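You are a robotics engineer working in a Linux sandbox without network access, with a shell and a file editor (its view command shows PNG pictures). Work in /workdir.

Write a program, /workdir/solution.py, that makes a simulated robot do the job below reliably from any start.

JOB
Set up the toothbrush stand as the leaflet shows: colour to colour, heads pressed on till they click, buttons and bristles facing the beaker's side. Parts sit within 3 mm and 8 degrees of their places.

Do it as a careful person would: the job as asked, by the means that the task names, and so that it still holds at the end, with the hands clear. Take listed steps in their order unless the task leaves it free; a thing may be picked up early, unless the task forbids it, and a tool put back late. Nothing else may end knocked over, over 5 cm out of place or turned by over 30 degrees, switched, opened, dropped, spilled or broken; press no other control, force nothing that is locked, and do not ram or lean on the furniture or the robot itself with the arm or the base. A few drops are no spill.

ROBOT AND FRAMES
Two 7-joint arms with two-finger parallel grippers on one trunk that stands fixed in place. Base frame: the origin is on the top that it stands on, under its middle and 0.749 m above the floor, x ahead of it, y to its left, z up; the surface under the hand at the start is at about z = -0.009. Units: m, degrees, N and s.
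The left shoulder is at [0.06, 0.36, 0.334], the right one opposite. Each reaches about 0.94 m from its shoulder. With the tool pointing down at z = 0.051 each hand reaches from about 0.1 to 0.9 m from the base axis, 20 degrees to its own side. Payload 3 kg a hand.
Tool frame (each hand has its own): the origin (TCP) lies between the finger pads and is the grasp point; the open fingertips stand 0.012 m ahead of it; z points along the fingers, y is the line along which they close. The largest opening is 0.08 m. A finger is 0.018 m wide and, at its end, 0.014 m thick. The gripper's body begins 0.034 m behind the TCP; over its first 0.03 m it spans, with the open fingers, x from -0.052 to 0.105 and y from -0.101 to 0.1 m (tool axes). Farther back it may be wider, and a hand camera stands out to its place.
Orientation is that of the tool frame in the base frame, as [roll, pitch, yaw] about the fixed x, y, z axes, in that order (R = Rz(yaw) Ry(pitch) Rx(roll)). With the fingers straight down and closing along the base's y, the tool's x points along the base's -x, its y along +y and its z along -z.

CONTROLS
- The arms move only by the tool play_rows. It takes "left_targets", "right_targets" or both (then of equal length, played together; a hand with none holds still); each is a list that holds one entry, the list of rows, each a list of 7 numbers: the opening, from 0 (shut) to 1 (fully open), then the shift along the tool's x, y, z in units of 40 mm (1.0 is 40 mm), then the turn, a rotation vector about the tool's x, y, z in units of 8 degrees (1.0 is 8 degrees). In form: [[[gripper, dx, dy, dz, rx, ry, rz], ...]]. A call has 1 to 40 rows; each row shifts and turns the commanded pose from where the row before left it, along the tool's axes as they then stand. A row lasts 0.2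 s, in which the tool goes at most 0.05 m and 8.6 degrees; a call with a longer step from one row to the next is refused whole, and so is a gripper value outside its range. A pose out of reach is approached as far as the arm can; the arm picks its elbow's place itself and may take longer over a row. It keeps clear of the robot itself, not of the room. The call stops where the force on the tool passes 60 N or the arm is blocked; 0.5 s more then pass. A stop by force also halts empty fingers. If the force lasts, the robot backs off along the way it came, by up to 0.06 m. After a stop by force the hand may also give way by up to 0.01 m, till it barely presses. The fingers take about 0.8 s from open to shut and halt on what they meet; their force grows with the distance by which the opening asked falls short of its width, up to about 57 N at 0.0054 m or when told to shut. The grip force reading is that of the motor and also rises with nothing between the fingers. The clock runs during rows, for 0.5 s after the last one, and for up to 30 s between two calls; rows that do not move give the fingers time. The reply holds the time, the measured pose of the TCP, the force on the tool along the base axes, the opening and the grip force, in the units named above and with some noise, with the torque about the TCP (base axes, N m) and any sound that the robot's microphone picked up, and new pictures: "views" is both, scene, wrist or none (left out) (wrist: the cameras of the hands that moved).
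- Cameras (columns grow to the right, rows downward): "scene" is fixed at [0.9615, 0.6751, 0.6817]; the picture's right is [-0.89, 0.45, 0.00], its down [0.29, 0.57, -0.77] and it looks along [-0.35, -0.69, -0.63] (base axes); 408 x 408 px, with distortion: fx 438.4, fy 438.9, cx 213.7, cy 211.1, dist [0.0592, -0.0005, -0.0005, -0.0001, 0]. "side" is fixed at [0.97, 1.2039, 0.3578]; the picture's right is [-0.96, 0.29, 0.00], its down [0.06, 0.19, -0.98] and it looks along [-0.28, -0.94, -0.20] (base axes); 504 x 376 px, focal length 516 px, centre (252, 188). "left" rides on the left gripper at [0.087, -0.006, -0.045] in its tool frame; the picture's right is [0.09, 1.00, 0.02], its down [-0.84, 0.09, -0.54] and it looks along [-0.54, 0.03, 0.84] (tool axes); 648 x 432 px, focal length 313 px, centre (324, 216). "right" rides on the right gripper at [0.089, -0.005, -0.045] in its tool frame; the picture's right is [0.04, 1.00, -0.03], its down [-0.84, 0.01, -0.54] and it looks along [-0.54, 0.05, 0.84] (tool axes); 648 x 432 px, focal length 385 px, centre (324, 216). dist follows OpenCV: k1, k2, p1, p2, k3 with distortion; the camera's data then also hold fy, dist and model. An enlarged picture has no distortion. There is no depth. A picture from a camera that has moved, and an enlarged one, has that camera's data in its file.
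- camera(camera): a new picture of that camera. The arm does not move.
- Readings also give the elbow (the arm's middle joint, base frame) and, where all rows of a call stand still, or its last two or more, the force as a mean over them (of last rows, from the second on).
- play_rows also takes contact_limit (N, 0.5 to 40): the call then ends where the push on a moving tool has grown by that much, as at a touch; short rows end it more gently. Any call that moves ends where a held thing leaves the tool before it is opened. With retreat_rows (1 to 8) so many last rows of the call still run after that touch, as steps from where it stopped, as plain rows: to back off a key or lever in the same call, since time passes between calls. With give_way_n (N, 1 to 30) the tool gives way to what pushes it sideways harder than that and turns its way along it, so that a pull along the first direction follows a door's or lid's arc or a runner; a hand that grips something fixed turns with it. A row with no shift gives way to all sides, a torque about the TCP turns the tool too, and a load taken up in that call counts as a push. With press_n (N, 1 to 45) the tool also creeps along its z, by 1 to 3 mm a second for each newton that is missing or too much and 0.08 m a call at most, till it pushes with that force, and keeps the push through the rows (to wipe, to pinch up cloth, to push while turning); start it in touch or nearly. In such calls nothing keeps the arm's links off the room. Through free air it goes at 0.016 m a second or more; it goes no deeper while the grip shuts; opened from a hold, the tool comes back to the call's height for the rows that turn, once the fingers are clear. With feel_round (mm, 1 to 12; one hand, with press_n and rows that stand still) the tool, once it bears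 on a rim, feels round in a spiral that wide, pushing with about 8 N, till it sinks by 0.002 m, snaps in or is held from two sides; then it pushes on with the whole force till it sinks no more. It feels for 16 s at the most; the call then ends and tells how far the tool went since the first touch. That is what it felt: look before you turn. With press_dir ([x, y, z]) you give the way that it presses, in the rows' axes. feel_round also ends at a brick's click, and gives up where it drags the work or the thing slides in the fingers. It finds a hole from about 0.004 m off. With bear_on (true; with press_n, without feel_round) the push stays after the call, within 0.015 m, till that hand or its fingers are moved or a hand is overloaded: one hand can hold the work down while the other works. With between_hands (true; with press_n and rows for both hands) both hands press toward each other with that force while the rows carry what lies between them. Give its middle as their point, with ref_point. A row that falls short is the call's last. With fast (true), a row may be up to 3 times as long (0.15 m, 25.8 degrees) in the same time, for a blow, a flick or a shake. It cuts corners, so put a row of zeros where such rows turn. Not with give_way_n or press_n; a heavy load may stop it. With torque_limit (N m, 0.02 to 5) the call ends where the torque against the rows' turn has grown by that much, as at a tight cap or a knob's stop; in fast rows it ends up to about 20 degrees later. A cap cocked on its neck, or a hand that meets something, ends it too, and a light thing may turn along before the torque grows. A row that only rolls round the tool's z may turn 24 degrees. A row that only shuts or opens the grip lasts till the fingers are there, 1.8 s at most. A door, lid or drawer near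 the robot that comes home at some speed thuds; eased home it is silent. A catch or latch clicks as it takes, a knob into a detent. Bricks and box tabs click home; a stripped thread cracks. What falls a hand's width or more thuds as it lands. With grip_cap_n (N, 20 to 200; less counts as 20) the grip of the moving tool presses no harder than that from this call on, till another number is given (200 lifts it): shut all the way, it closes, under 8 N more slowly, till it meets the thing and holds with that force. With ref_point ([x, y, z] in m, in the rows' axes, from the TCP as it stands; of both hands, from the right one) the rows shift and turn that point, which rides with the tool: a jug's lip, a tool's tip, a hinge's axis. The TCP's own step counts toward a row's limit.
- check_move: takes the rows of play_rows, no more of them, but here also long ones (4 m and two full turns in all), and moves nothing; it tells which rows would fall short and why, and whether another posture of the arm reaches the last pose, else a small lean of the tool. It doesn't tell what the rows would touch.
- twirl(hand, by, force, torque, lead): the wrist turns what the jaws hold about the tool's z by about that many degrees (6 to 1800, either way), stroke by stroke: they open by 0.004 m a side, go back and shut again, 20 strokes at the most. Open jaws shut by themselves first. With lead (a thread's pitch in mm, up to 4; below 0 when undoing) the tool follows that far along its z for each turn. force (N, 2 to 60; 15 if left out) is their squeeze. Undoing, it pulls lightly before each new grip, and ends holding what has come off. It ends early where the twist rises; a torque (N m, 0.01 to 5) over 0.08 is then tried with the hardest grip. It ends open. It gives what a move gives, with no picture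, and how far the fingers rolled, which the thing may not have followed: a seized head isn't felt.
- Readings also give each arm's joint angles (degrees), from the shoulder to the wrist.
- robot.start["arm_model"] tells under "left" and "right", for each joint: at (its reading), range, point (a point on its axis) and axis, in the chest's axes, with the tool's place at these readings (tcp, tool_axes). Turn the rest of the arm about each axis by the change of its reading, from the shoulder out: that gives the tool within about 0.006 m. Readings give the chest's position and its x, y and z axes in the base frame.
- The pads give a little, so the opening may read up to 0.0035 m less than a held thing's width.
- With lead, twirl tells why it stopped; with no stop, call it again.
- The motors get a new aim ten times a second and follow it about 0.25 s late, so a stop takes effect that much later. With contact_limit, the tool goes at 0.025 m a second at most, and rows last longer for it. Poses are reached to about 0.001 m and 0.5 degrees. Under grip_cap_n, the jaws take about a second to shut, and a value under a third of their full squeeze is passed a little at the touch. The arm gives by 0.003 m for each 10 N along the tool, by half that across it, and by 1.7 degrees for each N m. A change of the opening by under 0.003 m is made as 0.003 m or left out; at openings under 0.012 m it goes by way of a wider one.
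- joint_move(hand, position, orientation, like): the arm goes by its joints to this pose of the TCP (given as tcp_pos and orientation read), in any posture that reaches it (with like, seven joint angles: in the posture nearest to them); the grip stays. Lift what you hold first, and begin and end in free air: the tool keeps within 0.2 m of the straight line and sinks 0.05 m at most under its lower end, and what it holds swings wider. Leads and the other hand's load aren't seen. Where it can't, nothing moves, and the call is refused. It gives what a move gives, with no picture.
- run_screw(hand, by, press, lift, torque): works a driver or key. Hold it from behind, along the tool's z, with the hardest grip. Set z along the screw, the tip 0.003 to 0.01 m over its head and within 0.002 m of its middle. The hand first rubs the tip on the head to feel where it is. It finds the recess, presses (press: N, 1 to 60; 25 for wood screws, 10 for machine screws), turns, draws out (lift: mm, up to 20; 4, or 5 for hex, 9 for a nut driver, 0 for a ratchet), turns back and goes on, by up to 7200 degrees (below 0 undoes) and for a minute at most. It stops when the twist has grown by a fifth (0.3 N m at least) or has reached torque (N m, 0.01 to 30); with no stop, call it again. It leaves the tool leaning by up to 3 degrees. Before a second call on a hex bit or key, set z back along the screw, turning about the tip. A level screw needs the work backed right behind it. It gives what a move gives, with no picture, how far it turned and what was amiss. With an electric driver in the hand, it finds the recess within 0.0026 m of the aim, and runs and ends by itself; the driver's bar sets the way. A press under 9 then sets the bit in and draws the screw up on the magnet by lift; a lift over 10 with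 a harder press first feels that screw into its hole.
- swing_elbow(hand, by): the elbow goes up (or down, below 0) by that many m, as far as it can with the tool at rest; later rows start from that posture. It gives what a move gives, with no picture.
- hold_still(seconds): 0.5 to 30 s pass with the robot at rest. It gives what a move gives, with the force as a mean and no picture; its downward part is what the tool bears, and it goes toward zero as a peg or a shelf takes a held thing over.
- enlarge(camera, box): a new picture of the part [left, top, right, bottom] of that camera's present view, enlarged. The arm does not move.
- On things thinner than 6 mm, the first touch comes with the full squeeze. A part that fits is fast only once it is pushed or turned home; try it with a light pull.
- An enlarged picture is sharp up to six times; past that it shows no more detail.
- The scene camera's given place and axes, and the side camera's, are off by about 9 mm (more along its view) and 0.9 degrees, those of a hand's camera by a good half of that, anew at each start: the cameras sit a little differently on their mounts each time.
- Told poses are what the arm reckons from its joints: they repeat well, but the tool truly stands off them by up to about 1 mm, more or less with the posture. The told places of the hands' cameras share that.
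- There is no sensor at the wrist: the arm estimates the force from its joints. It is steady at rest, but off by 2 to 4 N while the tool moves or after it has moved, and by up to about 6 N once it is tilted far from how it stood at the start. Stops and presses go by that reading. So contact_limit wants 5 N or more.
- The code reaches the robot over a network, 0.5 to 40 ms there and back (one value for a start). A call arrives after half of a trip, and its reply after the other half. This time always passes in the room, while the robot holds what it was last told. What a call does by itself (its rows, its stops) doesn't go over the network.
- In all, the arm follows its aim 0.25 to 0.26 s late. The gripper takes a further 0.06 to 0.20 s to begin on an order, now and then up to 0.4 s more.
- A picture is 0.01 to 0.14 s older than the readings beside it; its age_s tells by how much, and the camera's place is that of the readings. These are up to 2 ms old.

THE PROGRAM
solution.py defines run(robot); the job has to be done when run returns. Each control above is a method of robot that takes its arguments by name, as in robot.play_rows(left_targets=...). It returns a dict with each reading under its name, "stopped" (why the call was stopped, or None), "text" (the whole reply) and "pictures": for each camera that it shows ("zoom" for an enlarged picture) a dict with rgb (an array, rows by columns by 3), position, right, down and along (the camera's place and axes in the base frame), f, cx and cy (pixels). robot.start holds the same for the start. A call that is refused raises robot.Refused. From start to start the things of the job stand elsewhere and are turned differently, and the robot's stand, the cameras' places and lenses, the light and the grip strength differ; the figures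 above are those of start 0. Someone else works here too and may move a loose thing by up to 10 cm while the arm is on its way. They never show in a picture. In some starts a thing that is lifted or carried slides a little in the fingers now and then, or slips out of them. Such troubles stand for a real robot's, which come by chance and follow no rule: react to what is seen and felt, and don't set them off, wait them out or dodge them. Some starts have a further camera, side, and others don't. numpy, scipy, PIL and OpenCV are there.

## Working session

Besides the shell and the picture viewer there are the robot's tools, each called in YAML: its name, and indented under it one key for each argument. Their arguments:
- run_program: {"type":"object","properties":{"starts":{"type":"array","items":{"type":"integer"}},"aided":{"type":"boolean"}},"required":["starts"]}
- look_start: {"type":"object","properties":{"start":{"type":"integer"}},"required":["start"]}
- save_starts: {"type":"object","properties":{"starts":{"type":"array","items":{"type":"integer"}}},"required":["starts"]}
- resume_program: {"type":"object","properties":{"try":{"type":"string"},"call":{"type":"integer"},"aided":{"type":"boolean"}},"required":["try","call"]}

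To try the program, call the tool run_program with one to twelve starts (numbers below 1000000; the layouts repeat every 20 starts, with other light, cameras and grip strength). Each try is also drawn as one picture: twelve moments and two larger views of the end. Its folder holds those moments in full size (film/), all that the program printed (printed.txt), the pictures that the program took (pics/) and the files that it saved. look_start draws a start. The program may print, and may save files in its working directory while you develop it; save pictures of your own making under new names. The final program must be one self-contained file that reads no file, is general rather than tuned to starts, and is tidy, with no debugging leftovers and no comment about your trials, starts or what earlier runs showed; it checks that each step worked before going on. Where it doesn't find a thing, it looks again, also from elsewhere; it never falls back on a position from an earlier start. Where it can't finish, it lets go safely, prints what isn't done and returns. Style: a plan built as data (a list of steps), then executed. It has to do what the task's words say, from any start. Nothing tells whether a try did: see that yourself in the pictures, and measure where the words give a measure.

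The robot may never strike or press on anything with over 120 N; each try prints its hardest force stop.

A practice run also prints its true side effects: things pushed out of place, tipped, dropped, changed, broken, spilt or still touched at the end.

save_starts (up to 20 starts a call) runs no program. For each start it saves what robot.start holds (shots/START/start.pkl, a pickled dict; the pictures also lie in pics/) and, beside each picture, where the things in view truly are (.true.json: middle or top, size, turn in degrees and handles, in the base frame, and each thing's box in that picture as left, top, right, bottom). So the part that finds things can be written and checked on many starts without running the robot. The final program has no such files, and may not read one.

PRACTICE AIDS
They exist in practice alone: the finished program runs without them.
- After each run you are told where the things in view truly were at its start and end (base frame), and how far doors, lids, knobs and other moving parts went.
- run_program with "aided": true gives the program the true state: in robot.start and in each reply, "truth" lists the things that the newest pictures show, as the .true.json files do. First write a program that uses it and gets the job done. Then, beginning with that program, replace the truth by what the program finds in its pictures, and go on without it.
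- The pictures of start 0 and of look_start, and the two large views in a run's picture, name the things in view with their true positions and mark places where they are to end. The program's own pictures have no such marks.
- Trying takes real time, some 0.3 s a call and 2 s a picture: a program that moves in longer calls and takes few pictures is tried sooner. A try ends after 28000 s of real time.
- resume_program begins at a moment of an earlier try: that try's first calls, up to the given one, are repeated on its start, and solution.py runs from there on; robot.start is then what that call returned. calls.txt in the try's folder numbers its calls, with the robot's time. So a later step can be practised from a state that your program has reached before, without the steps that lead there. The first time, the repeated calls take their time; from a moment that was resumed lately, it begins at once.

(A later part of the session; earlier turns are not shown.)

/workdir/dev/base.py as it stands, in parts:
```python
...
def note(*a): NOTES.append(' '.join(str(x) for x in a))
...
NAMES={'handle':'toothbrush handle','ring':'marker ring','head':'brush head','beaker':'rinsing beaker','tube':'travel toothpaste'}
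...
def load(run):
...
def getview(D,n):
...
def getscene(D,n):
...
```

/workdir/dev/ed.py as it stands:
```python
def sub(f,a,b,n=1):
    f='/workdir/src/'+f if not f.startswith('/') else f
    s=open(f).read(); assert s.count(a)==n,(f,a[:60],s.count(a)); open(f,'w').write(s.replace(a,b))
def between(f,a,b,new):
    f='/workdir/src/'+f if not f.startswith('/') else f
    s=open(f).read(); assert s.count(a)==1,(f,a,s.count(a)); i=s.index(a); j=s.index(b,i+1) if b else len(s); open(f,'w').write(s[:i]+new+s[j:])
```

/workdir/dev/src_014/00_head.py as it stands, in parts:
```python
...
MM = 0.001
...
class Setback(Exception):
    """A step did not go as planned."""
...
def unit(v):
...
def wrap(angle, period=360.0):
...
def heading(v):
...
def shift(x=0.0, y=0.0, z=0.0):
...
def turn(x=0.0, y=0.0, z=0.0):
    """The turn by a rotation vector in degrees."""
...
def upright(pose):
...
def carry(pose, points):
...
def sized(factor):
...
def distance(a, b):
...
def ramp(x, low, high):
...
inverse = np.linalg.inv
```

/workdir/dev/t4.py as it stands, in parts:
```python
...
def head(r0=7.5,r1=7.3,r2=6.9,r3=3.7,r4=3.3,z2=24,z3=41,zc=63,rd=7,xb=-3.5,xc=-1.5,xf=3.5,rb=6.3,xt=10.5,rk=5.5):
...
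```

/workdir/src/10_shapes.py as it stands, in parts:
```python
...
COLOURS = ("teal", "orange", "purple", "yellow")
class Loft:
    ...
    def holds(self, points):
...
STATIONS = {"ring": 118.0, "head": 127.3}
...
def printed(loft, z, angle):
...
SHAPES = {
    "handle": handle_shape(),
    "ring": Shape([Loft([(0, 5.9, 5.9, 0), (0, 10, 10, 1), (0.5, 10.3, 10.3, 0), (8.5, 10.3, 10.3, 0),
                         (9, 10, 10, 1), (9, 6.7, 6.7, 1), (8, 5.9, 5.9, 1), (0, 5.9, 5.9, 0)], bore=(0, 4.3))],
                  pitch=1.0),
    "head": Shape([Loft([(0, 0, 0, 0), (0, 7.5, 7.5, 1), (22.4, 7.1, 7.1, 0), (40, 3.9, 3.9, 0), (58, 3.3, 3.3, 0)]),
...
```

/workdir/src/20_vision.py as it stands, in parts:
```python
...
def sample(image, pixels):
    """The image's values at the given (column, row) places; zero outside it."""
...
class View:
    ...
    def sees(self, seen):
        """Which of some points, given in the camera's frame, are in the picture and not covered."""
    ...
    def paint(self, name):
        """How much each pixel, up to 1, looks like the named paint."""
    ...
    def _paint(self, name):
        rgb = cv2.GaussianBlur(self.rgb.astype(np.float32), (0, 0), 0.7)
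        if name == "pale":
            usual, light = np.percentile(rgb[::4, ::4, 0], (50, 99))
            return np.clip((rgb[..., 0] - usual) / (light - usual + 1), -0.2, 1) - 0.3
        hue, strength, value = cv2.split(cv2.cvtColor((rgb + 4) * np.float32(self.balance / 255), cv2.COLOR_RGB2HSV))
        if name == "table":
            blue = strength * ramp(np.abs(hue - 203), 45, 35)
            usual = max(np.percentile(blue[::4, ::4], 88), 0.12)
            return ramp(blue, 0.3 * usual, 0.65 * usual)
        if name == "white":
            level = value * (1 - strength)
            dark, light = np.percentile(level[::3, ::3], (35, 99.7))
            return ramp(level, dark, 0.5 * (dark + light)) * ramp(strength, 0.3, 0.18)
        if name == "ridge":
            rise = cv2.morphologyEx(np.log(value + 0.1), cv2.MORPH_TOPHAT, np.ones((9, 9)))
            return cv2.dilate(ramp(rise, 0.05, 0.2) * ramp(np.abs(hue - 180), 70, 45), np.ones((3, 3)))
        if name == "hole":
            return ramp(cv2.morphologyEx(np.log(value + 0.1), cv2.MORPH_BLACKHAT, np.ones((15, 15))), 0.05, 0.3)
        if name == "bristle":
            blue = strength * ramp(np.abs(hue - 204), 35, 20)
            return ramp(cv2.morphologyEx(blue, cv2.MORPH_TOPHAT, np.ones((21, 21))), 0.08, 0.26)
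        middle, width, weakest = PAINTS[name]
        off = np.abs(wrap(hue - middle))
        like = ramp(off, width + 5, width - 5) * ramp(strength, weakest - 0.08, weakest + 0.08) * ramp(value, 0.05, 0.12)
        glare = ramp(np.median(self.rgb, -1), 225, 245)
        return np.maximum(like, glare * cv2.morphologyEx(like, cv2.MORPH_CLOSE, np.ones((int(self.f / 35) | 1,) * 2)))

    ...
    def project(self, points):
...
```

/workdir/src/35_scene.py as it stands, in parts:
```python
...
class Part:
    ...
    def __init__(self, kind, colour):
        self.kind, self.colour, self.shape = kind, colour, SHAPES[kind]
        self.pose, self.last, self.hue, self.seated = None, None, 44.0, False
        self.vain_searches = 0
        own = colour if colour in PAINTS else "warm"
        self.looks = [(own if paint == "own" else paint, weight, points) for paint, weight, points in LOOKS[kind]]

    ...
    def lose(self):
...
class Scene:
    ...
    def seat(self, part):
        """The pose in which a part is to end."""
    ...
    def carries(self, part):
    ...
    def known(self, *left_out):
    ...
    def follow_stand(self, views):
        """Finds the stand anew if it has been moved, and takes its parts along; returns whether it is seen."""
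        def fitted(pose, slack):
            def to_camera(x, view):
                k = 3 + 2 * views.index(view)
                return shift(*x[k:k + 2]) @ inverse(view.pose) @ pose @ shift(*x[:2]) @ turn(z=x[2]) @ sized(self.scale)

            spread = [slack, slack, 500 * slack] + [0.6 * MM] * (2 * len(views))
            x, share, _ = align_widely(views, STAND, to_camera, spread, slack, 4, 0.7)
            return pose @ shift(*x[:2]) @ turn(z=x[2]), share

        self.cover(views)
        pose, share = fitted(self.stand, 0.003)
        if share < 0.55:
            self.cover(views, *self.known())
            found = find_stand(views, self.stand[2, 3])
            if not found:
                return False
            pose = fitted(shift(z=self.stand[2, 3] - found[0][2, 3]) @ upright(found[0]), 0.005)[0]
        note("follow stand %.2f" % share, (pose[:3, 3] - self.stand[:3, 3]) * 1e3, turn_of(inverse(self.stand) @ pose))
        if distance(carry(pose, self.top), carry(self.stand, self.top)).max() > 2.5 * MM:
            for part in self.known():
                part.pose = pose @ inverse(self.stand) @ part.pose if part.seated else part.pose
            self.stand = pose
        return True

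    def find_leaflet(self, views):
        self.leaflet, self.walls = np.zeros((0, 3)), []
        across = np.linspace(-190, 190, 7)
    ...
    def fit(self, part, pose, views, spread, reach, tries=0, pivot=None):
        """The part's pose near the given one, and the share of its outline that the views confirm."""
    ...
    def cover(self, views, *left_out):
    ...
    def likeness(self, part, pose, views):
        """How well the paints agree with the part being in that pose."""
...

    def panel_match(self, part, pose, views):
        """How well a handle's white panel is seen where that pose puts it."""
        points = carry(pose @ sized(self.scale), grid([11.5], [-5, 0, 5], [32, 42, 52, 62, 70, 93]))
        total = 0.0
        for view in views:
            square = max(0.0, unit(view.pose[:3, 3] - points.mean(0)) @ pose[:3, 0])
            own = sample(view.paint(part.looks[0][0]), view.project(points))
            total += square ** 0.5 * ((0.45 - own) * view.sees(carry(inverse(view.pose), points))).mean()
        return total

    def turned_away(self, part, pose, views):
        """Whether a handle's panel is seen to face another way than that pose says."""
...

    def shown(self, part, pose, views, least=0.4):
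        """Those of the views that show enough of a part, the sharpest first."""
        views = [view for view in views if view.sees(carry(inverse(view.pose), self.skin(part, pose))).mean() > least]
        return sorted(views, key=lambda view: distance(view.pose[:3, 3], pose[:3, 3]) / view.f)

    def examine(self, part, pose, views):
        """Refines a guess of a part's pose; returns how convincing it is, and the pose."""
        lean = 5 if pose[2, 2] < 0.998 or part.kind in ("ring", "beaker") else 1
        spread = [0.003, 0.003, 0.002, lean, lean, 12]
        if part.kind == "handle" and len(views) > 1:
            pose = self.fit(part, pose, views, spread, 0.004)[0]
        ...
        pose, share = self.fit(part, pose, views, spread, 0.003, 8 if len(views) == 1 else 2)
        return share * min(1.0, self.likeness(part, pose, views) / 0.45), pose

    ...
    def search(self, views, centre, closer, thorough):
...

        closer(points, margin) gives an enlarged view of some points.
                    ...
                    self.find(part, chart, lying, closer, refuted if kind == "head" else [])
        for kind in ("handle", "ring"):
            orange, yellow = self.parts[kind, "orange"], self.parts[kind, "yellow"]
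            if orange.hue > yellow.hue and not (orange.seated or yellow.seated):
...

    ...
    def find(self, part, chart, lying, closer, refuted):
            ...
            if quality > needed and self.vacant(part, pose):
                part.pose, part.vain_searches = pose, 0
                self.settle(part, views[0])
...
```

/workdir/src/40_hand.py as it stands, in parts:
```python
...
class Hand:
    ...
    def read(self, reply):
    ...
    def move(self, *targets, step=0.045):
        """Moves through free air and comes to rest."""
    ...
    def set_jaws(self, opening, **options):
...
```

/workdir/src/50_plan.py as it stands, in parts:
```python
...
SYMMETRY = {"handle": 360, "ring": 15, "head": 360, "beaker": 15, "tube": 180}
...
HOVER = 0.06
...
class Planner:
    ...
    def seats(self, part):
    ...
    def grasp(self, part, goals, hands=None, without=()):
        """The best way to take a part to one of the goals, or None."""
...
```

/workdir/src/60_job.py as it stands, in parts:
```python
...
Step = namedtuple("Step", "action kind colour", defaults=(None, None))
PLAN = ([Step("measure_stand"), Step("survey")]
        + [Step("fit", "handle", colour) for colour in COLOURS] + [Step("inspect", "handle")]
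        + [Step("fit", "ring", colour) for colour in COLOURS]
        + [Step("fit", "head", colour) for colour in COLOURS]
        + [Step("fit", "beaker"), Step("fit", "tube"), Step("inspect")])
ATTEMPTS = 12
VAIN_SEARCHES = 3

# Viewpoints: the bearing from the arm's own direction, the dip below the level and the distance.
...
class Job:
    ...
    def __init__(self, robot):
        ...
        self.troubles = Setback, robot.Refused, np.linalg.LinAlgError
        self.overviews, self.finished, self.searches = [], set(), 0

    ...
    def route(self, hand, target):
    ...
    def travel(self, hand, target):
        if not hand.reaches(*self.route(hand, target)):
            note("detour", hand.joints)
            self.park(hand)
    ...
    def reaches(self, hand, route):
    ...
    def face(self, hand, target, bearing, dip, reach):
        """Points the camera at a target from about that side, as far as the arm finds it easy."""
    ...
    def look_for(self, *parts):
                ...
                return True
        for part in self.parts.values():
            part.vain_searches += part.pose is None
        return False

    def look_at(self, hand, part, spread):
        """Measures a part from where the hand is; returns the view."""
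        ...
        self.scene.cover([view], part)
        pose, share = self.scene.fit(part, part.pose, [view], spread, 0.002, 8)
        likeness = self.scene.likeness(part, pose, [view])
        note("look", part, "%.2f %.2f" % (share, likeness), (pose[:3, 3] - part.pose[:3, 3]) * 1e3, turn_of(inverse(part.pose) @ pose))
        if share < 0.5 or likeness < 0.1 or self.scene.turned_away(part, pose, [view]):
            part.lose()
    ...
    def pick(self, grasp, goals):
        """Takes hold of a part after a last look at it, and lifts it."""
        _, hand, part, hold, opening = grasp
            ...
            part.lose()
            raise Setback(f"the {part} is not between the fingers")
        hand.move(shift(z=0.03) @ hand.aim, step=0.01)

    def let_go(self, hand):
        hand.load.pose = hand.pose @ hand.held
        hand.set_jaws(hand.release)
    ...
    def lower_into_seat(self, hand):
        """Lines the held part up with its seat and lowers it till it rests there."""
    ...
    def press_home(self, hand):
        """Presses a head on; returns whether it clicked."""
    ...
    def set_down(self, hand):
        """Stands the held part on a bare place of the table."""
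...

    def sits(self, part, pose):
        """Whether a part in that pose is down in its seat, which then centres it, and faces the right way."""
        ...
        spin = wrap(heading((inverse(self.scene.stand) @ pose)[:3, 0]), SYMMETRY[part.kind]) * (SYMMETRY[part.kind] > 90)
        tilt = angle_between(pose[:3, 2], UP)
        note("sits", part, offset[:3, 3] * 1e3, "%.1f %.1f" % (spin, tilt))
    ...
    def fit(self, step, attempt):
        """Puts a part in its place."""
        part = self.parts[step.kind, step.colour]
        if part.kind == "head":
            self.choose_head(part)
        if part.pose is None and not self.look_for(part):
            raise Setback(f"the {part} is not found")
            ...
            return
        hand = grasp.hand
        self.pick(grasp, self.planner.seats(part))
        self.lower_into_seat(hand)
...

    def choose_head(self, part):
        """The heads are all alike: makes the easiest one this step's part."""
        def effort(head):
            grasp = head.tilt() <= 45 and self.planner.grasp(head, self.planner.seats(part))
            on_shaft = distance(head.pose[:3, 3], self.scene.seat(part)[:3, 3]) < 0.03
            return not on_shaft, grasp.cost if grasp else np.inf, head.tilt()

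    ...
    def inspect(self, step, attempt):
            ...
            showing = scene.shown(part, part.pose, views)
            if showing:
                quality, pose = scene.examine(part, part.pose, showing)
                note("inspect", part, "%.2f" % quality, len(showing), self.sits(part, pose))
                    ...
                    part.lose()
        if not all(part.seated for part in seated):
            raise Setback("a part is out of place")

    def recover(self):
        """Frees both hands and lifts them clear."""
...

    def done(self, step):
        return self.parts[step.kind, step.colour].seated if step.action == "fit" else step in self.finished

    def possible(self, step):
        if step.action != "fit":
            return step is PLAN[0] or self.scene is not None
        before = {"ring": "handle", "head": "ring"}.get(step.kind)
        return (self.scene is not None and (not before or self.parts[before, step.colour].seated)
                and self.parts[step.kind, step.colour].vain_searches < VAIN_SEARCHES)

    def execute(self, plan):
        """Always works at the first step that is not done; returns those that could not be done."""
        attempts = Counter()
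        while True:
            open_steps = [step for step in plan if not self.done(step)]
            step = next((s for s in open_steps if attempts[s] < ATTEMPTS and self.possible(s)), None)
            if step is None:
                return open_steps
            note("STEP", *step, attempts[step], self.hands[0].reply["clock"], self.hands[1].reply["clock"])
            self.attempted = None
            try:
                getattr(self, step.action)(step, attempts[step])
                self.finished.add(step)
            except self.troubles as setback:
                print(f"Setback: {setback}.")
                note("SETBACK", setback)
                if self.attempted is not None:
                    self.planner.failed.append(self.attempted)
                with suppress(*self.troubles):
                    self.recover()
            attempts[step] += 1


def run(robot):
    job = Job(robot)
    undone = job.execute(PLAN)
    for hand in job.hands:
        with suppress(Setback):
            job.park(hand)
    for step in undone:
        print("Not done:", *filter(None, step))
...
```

View /tmp/o.png

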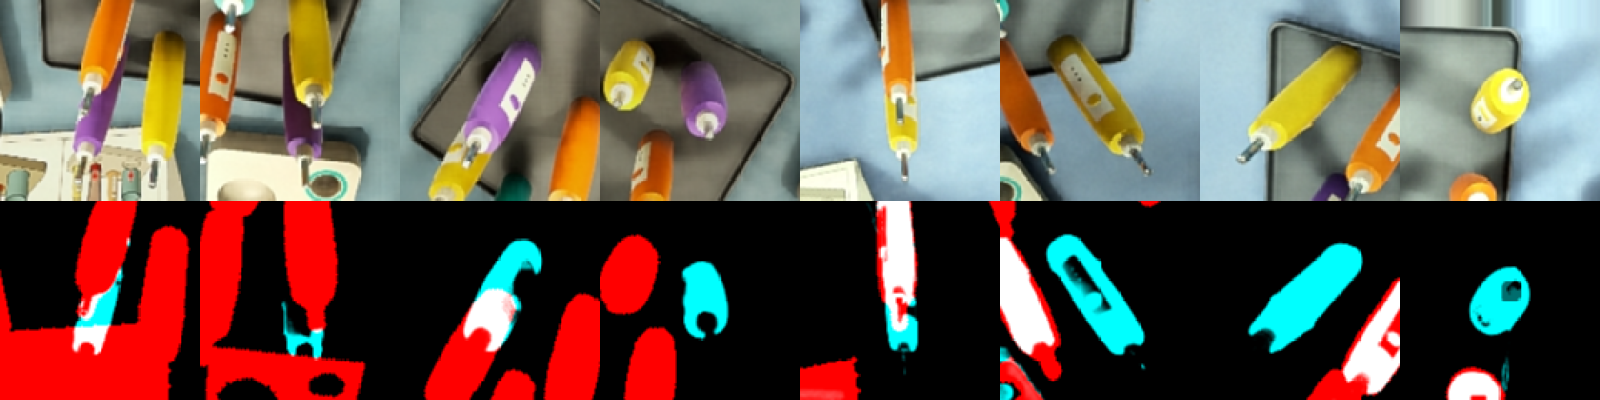

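```bash
cd /workdir && cat > /tmp/e.py <<'E'
exec(open('/workdir/dev/ed.py').read())
f='35_scene.py'
between(f,'    def panel_match(self','    def shown(self','''    def panel_turn(self, pose, views):
        """The turn about a handle's axis that best explains where its white panel is seen, and how much that gains."""
        angles = np.arange(0, 360, 5)
        heights = np.array([10, 18, 104, 110, 31, 38, 45, 52, 59, 66, 72, 93])[:, None]
        points, normals = printed(SHAPES["handle"].lofts[0], heights, angles)
        points, normals = carry(pose @ sized(self.scale), points), normals @ pose[:3, :3].T
        white = np.zeros(len(angles))
        for view in views:
            seen = view.sees(carry(inverse(view.pose), points).reshape(-1, 3)).reshape(points.shape[:2])
            weight = seen * ramp((unit(view.pose[:3, 3] - points) * normals).sum(-1), 0.12, 0.6)
            strength = sample(view.paint("strength"), view.project(points))
            if weight.sum() > 3:
                body = np.percentile(strength[weight > 0], 85)
                white += (weight * (ramp(strength, 0.65 * body + 1e-3, 0.4 * body) - 0.4)).mean(0)
        matches = (np.abs(wrap(angles - angles[:, None])) < 35) @ white / 13
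        return wrap(angles[np.argmax(matches)]), matches.max() - matches[0]

''')
sub(f,'''            weight = seen * ramp(''','''            weight = seen * ramp(''')
sub(f,''' - 0.4)).mean(0)''',''' - 0.4))[4:].mean(0)''')
between(f,'        if part.kind == "handle" and len(views) > 1:','        return share * min(','''        pose, share = self.measure(part, pose, views, spread, 0.003, 8 if len(views) == 1 else 2)
''')
sub(f,'''    def shown(self''','''    def measure(self, part, pose, views, spread, reach, tries):
        """As fit, but a handle is also turned to where its panel is seen."""
        pose, share = self.fit(part, pose, views, spread, reach, tries)
        if part.kind == "handle":
            angle, gain = self.panel_turn(pose, views)
            note("   panel", angle, "%.2f" % gain)
            if gain > (0.2 if len(views) == 1 else 0.04):
                return self.fit(part, pose @ turn(z=angle), views, [*spread[:5], 5], reach, tries)
        return pose, share

    def shown(self''')
sub(f,'''        for kind in ("handle", "ring"):
            orange''','''        for kind in ("handle", "ring"):
            orange''')
sub('20_vision.py','''        if name == "table":''','''        if name == "strength":
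            return strength
        if name == "table":''')
f='60_job.py'
sub(f,'pose, share = self.scene.fit(part, part.pose, [view], spread, 0.002, 8)','pose, share = self.scene.measure(part, part.pose, [view], spread, 0.002, 8)')
sub(f,' or self.scene.turned_away(part, pose, [view])','')
E
python3 /tmp/e.py; cat > dev/t10.py <<'E'
# panel_turn at the true pose: survey views and single close views
exec(open('dev/base.py').read())
for r in sys.argv[1:]:
    D=load(r); n=D['n0']; out=[];one=[]
    def truescene(k):
        S=getscene(D,k); T=[t for t in getview(D,k).info['truth'] if t['name']==NAMES['handle']]
        if len(T)<4: return None
        for t,cc in zip(T,COLOURS): S.parts['handle',cc].pose=shift(*t['centre'])@turn(z=t['yaw']-90)@shift(z=-73.5*S.scale)
        return S
    V=[getview(D,k) for k in range(n,n+4)]; S=truescene(n+3)
    for c in COLOURS:
        p=S.parts['handle',c]; S.cover(V,*S.known()); q=S.fit(p,p.pose,V,[.002]*3+[.5,.5,.01],.003)[0]; a0=S.panel_turn(q,V)[0]
        S.cover(V,p); out.append('%d/%d(%.2f)'%(a0,S.panel_turn(q,V)[0],S.panel_turn(q@turn(z=180),V)[1]))
    for l in open(f'runs/{r}/log.txt'):
        if 'look handle' in l:
            k=int(l.split()[1][1:-1]); S=truescene(k)
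            if not S: continue
            v=getview(D,k); p=S.parts['handle',l.split('(')[1].split(')')[0]]; S.cover([v],p); q=S.fit(p,p.pose,[v],[.002]*3+[.5,.5,.01],.003)[0]
            one.append('%d:%d(%.2f)'%(heading(carry(inverse(q),v.pose[:3,3])),*S.panel_turn(q,[v])))
    print(r,*out,'|',*one)
E
python3 dev/t10.py $(cd runs; ls -d 014*); python3 dev/t9.py $(cd runs; ls -d 014*) | sed 's/\[.follow.*//'
```

```text
014_start100 5/5(0.73) 0/0(0.72) 0/0(0.29) -50/0(0.60) | 3:0(0.00) 5:0(0.00) -53:0(0.00) -57:0(0.00) -104:160(0.00) -98:-25(0.01) 3:0(0.00) 5:0(0.00)
014_start101 -5/-5(0.95) 0/0(0.73) 5/5(0.71) 0/0(0.71) | -163:95(0.00) -162:110(0.01) 179:0(0.00) -178:0(0.00) 0:0(0.00) 2:0(0.00) 179:80(0.00) -179:0(0.00)
014_start102 5/5(0.84) 0/0(0.86) 0/0(0.70) 0/0(0.90) | -91:-5(0.01) -89:-15(0.02) -1:0(0.00) 0:0(0.00) -179:0(0.00) 179:85(0.00) -179:0(0.00) -178:0(0.00)
014_start103 -5/-5(0.88) 0/0(0.75) 5/5(0.66) 0/0(0.66) |
014_start104 -5/-5(0.67) 5/5(0.87) 5/5(0.95) 5/5(0.50) | -12:0(0.00) -11:0(0.00) 7:0(0.00) 7:0(0.00) -172:0(0.00) -172:-80(0.00) 6:0(0.00) 5:0(0.00)
014_start105 -5/-5(0.26) 0/0(0.70) 5/-5(0.74) 0/0(0.68) | -162:0(0.00) -158:115(0.01) 88:0(0.00) 86:0(0.00) -179:0(0.00) -178:95(0.00) 1:0(0.00) 2:0(0.00)
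014_start106 -5/-5(0.63) 0/0(0.84) -5/-5(0.53) -5/-5(0.69) | -175:0(0.00) -176:95(0.01) -58:0(0.00) -54:0(0.00) -175:0(0.00) -174:95(0.00) -178:0(0.00) -178:0(0.00)
014_start109 -5/-5(1.14) -5/-5(0.61) 0/0(0.59) 0/0(0.67) | -93:-5(0.00) -93:-10(0.00) -51:0(0.00) -46:0(0.00) -61:0(0.00) -61:0(0.00) 93:0(0.00) 94:5(0.00)
014_start100 10s area 0.84 279 2 [] 
014_start101 11s area 0.78 241 2 [] 
014_start102 10s area 0.80 263 2 [] 
014_start103 8s area 0.72 247 2 ['ring (purple) MISSING'] 
014_start104 10s area 0.76 209 2 [] 
014_start105 9s area 0.78 239 2 [] 
014_start106 8s area 0.89 293 2 [] 
014_start109 9s area 0.78 262 2 [] 
```

```bash
cd /workdir && grep -h -B1 "inspect \(ring\|head\|beaker\|tube\|handle (\)" runs/014_start10[12469]/log.txt | grep -v "^--\|STEP" | paste - - | sed 's/\[[0-9]* p[0-9]*\]//g;s/  */ /g;s/sits//;s/inspect [a-z]* ([a-z]*)//' | awk '/False/ || $(NF-2)<0.72' ; grep -h "pressed" runs/014_start10[12469]/log.txt | sed 's/\[[0-9]* p[0-9]*\]//g;s/  */ /g' | paste - - - -;  grep -h "TRUTH in hand" runs/014*/log.txt | sed 's/  */ /g' | head -20
```

```text
  ring (teal) [-0.3 0. -0.2] -0.0 1.2	  0.67 2 True
  ring (orange) [0.3 0.2 0.4] 0.0 12.7	  0.73 2 False
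  ring (purple) [-0.5 0.3 1.4] 0.0 5.7	  0.66 2 True
  ring (yellow) [ 0.4 -0.4 -0.1] 0.0 8.1	  0.67 1 False
  ring (teal) [ 0.7 0.4 -1. ] -0.0 12.8	  0.76 2 False
  ring (orange) [ 1. -0.6 -0.4] 0.0 9.3	  0.75 2 False
  ring (purple) [ 0.9 0.4 -0.6] -0.0 12.4	  0.78 2 False
  ring (yellow) [ 1. -0.1 -0.6] 0.0 9.9	  0.69 2 False
  ring (teal) [ 1.3 0.2 -1.1] 0.0 12.6	  0.71 2 False
  ring (orange) [-0.1 -1. -0.6] -0.0 6.7	  0.71 2 False
  ring (purple) [-0.1 0.3 -0.2] -0.0 8.8	  0.80 2 False
  ring (yellow) [ 1.2 -1.6 0.7] 0.0 7.0	  0.74 2 False
  handle (teal) [-2.6 -0.8 0.1] 0.5 0.5	  0.38 2 True
  ring (teal) [0.4 0. 0.4] -0.0 11.1	  0.69 2 False
  ring (orange) [ 0.4 0.3 -0. ] -0.0 14.4	  0.69 2 False
  ring (purple) [ 0.6 -0.3 0.1] -0.0 10.7	  0.73 2 False
  tube [0.4 0. 1.1] 0.1 0.1	 inspect tube 0.58 2 True
  ring (yellow) [0.9 0.3 0.1] -0.0 9.5	  0.67 2 False
 pressed 33 snap [-0.7 -0.1 0.1]	 pressed 33 snap [ 0.2 -0.2 0.9]	 pressed 33 snap [-0.3 0.4 0.4]	 pressed 20 snap [ 0.4 -0.1 0.7]
 pressed 20 snap [-0.2 -0.8 -0.9]	 pressed 20 snap [ 0.8 -0.3 -0.9]	 pressed 20 snap [ 0.7 -0.6 -1.3]	 pressed 20 snap [ 0.9 -0.3 -1.4]
 pressed 20 snap [-0.2 -0. -0.7]	 pressed 20 snap [ 0.7 -0.7 -0.1]	 pressed 20 snap [ 0.3 0.3 -0.1]	 pressed 33 snap [ 0.9 -0.2 -0.1]
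 pressed 20 snap [-0.2 -0.7 -0.3]	 pressed 20 snap [ 1.1 -1.1 -0.1]	 pressed 33 snap [ 0.3 -0.3 -0.4]	 pressed 33 snap [ 0. -0.5 -0.4]
 pressed 20 snap [ 0.6 -0. -0.3]	 pressed 20 snap [ 1.2 -0.2 -0.7]	 pressed 20 snap [-0.5 -0.6 -0.4]	 pressed 20 snap [ 0.3 -0.1 -0.8]
[208 p75] TRUTH in hand [-0.6 0.1 2.9] yaw 3 tilt 0
[227 p78] TRUTH in hand [-0.9 -0.8 0.8] yaw 27 tilt 0
[232 p79] TRUTH in hand [-3.1 0.6 -0. ] yaw 17 tilt 4
[118 p35] TRUTH in hand [-1.2 0.1 5.7] yaw -0 tilt 0
[153 p41] TRUTH in hand [-0.6 -0.2 4.2] yaw 1 tilt 0
```

```bash
cd /workdir && cat > /tmp/e.py <<'E'
exec(open('/workdir/dev/ed.py').read())
f='35_scene.py'
sub(f,'''
        self.vain_searches = 0''','')
sub(f,'part.pose, part.vain_searches = pose, 0','part.pose = pose')
sub(f,'''        for kind in ("handle", "ring"):
            orange''','''        for part in self.known():
            if part.kind == "handle" and not part.seated:
                self.cover(views, part)
                angle, gain = self.panel_turn(part.pose, self.shown(part, part.pose, views, 0.2))
                part.pose = part.pose @ turn(z=angle * (gain > 0.1))
        for kind in ("handle", "ring"):
            orange''')
f='60_job.py'
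sub(f,'ATTEMPTS = 12\nVAIN_SEARCHES = 3\n','ATTEMPTS = 12\n')
sub(f,'''        for part in self.parts.values():
            part.vain_searches += part.pose is None
''','''        for (kind, colour), part in self.parts.items():
            self.attempts[Step("fit", kind, colour)] += ATTEMPTS // 3 * (part.pose is None)
''')
between(f,'    def possible(self, step):','def run(','''    def possible(self, step):
        before = {"ring": "handle", "head": "ring"}.get(step.kind)
        ready = step is PLAN[0] or self.scene and (not before or self.parts[before, step.colour].seated)
        return ready and self.attempts[step] < ATTEMPTS

    def execute(self, plan):
        """Always works at the first step that is not done; returns those that could not be done."""
        while True:
            open_steps = [step for step in plan if not self.done(step)]
            step = next(filter(self.possible, open_steps), None)
            if step is None:
                return open_steps
            note("STEP", *step, self.attempts[step], self.hands[0].reply["clock"], self.hands[1].reply["clock"])
            self.attempted = None
            try:
                getattr(self, step.action)(step, self.attempts[step])
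                self.finished.add(step)
            except self.troubles as setback:
                print(f"Setback: {setback}.")
                note("SETBACK", setback)
                if self.attempted is not None:
                    self.planner.failed.append(self.attempted)
                for hand in self.hands:
                    with suppress(*self.troubles):
                        self.recover(hand)
            self.attempts[step] += 1

    def finish(self):
        """Leaves both hands empty and clear of the work."""
        for hand in self.hands:
            for action in (self.recover, self.recover, self.park):
                with suppress(*self.troubles):
                    action(hand)


''')
between(f,'    for hand in job.hands:\n','    for step in undone:','    job.finish()\n')
between(f,'    def recover(self):','    def done(self','''    def recover(self, hand):
        """Lifts a hand clear, and sets down what it still holds."""
        part = hand.load
        if part:
            part.pose = hand.pose @ hand.held
            hand.set_jaws(0)
            if hand.width < 2.5 * MM:
                hand.load = None
                part.lose()
        if hand.aim[2, 3] < 0.22:
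            hand.move(shift(z=HOVER) @ hand.aim, step=0.015)
        if hand.load:
            self.set_down(hand)
            part.lose()

''')
sub(f,'self.overviews, self.finished, self.searches = [], set(), 0','self.overviews, self.finished, self.attempts, self.searches = [], set(), Counter(), 0')
between(f,'''            if showing:
                quality, pose''','        if not all(part.seated','''            if not showing or scene.carries(part):
                continue
            pose, share = scene.measure(part, part.pose, showing, [0.002, 0.002, 0.002, 1, 1, 8], 0.003, 3)
            seen = share > 0.4 and scene.likeness(part, pose, showing) > 0.1
            note("inspect", part, "%.2f %.2f" % (share, scene.likeness(part, pose, showing)), len(showing), self.sits(part, pose))
            if seen and self.sits(part, pose):
                continue
            part.pose, part.seated = pose, False
            if part.kind in STATIONS and self.parts["head", part.colour] in seated:
                self.attempts[Step("fit", part.kind, part.colour)] = ATTEMPTS
            elif not seen:
                part.lose()
''')
sub(f,'''        """Takes hold of a part after a last look at it, and lifts it."""''','''        """Takes hold of a part after a last look at it."""''')
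sub(f,'''            raise Setback(f"the {part} is not between the fingers")
        hand.move(shift(z=0.03) @ hand.aim, step=0.01)
''','''            raise Setback(f"the {part} is not between the fingers")

    def lift(self, hand):
        hand.move(shift(z=0.03) @ hand.aim, step=0.01)
''')
between(f,'        hand = grasp.hand\n        self.pick(grasp, self.planner.seats(part))','    def choose_head(','''        hand, on_shaft = grasp.hand, self.on_shaft(part, part)
        self.pick(grasp, self.planner.seats(part))
        if not on_shaft or abs(self.spin(part, part.pose)) > 5:
            self.lift(hand)
            self.lower_into_seat(hand)
        clicked = part.kind == "head" and self.press_home(hand)
        self.let_go(hand)
        if clicked:
            part.pose, part.seated = self.scene.seat(part), True
            return
        part.pose = upright(part.pose)
        self.look_at(hand, part, [0.001, 0.001, 0.002, 0.5, 0.5, 4])
        if part.kind == "head" and not on_shaft or not self.sits(part, part.pose):
            raise Setback(f"the {part} does not sit right")
        part.seated = True

    def on_shaft(self, head, part):
        """Whether a head is already on the shaft that is to take that part."""
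        return head.kind == "head" and distance(head.pose[:3, 3], self.scene.seat(part)[:3, 3]) < 0.03

''')
sub(f,'''            on_shaft = distance(head.pose[:3, 3], self.scene.seat(part)[:3, 3]) < 0.03
            return not on_shaft,''','''            return not self.on_shaft(head, part),''')
between(f,'    def sits(self, part, pose):','        tilt = angle','''    def spin(self, part, pose):
        """By how much a part in that pose is turned from the way it is to face."""
        period = SYMMETRY[part.kind]
        return wrap(heading((inverse(self.scene.stand) @ pose)[:3, 0]), period) if period > 90 else 0.0

    def sits(self, part, pose):
        """Whether a part in that pose is down in its seat, which then centres it, and faces the right way."""
        offset, spin = inverse(self.scene.seat(part)) @ pose, self.spin(part, pose)
''')
sub(f,'''        if not hand.reaches(*self.route(hand, target)):
            note("detour"''','''        if not hand.load and abs(hand.joints[2]) > 100 or not hand.reaches(*self.route(hand, target)):
            note("detour"''')
sub(f,'''        part = self.parts[step.kind, step.colour]
        if part.kind == "head":''','''        part = self.parts[step.kind, step.colour]
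        if any(hand.load for hand in self.hands):
            raise Setback("a hand is not free")
        if part.kind == "head":''')
E
python3 /tmp/e.py; sh build.sh; python3 dev/t9.py 014_start100 014_start105 | sed 's/\[.follow.*//'
```

```text
014_start100 8s area 0.84 279 2 [] 
014_start105 8s area 0.78 239 2 [] 
```

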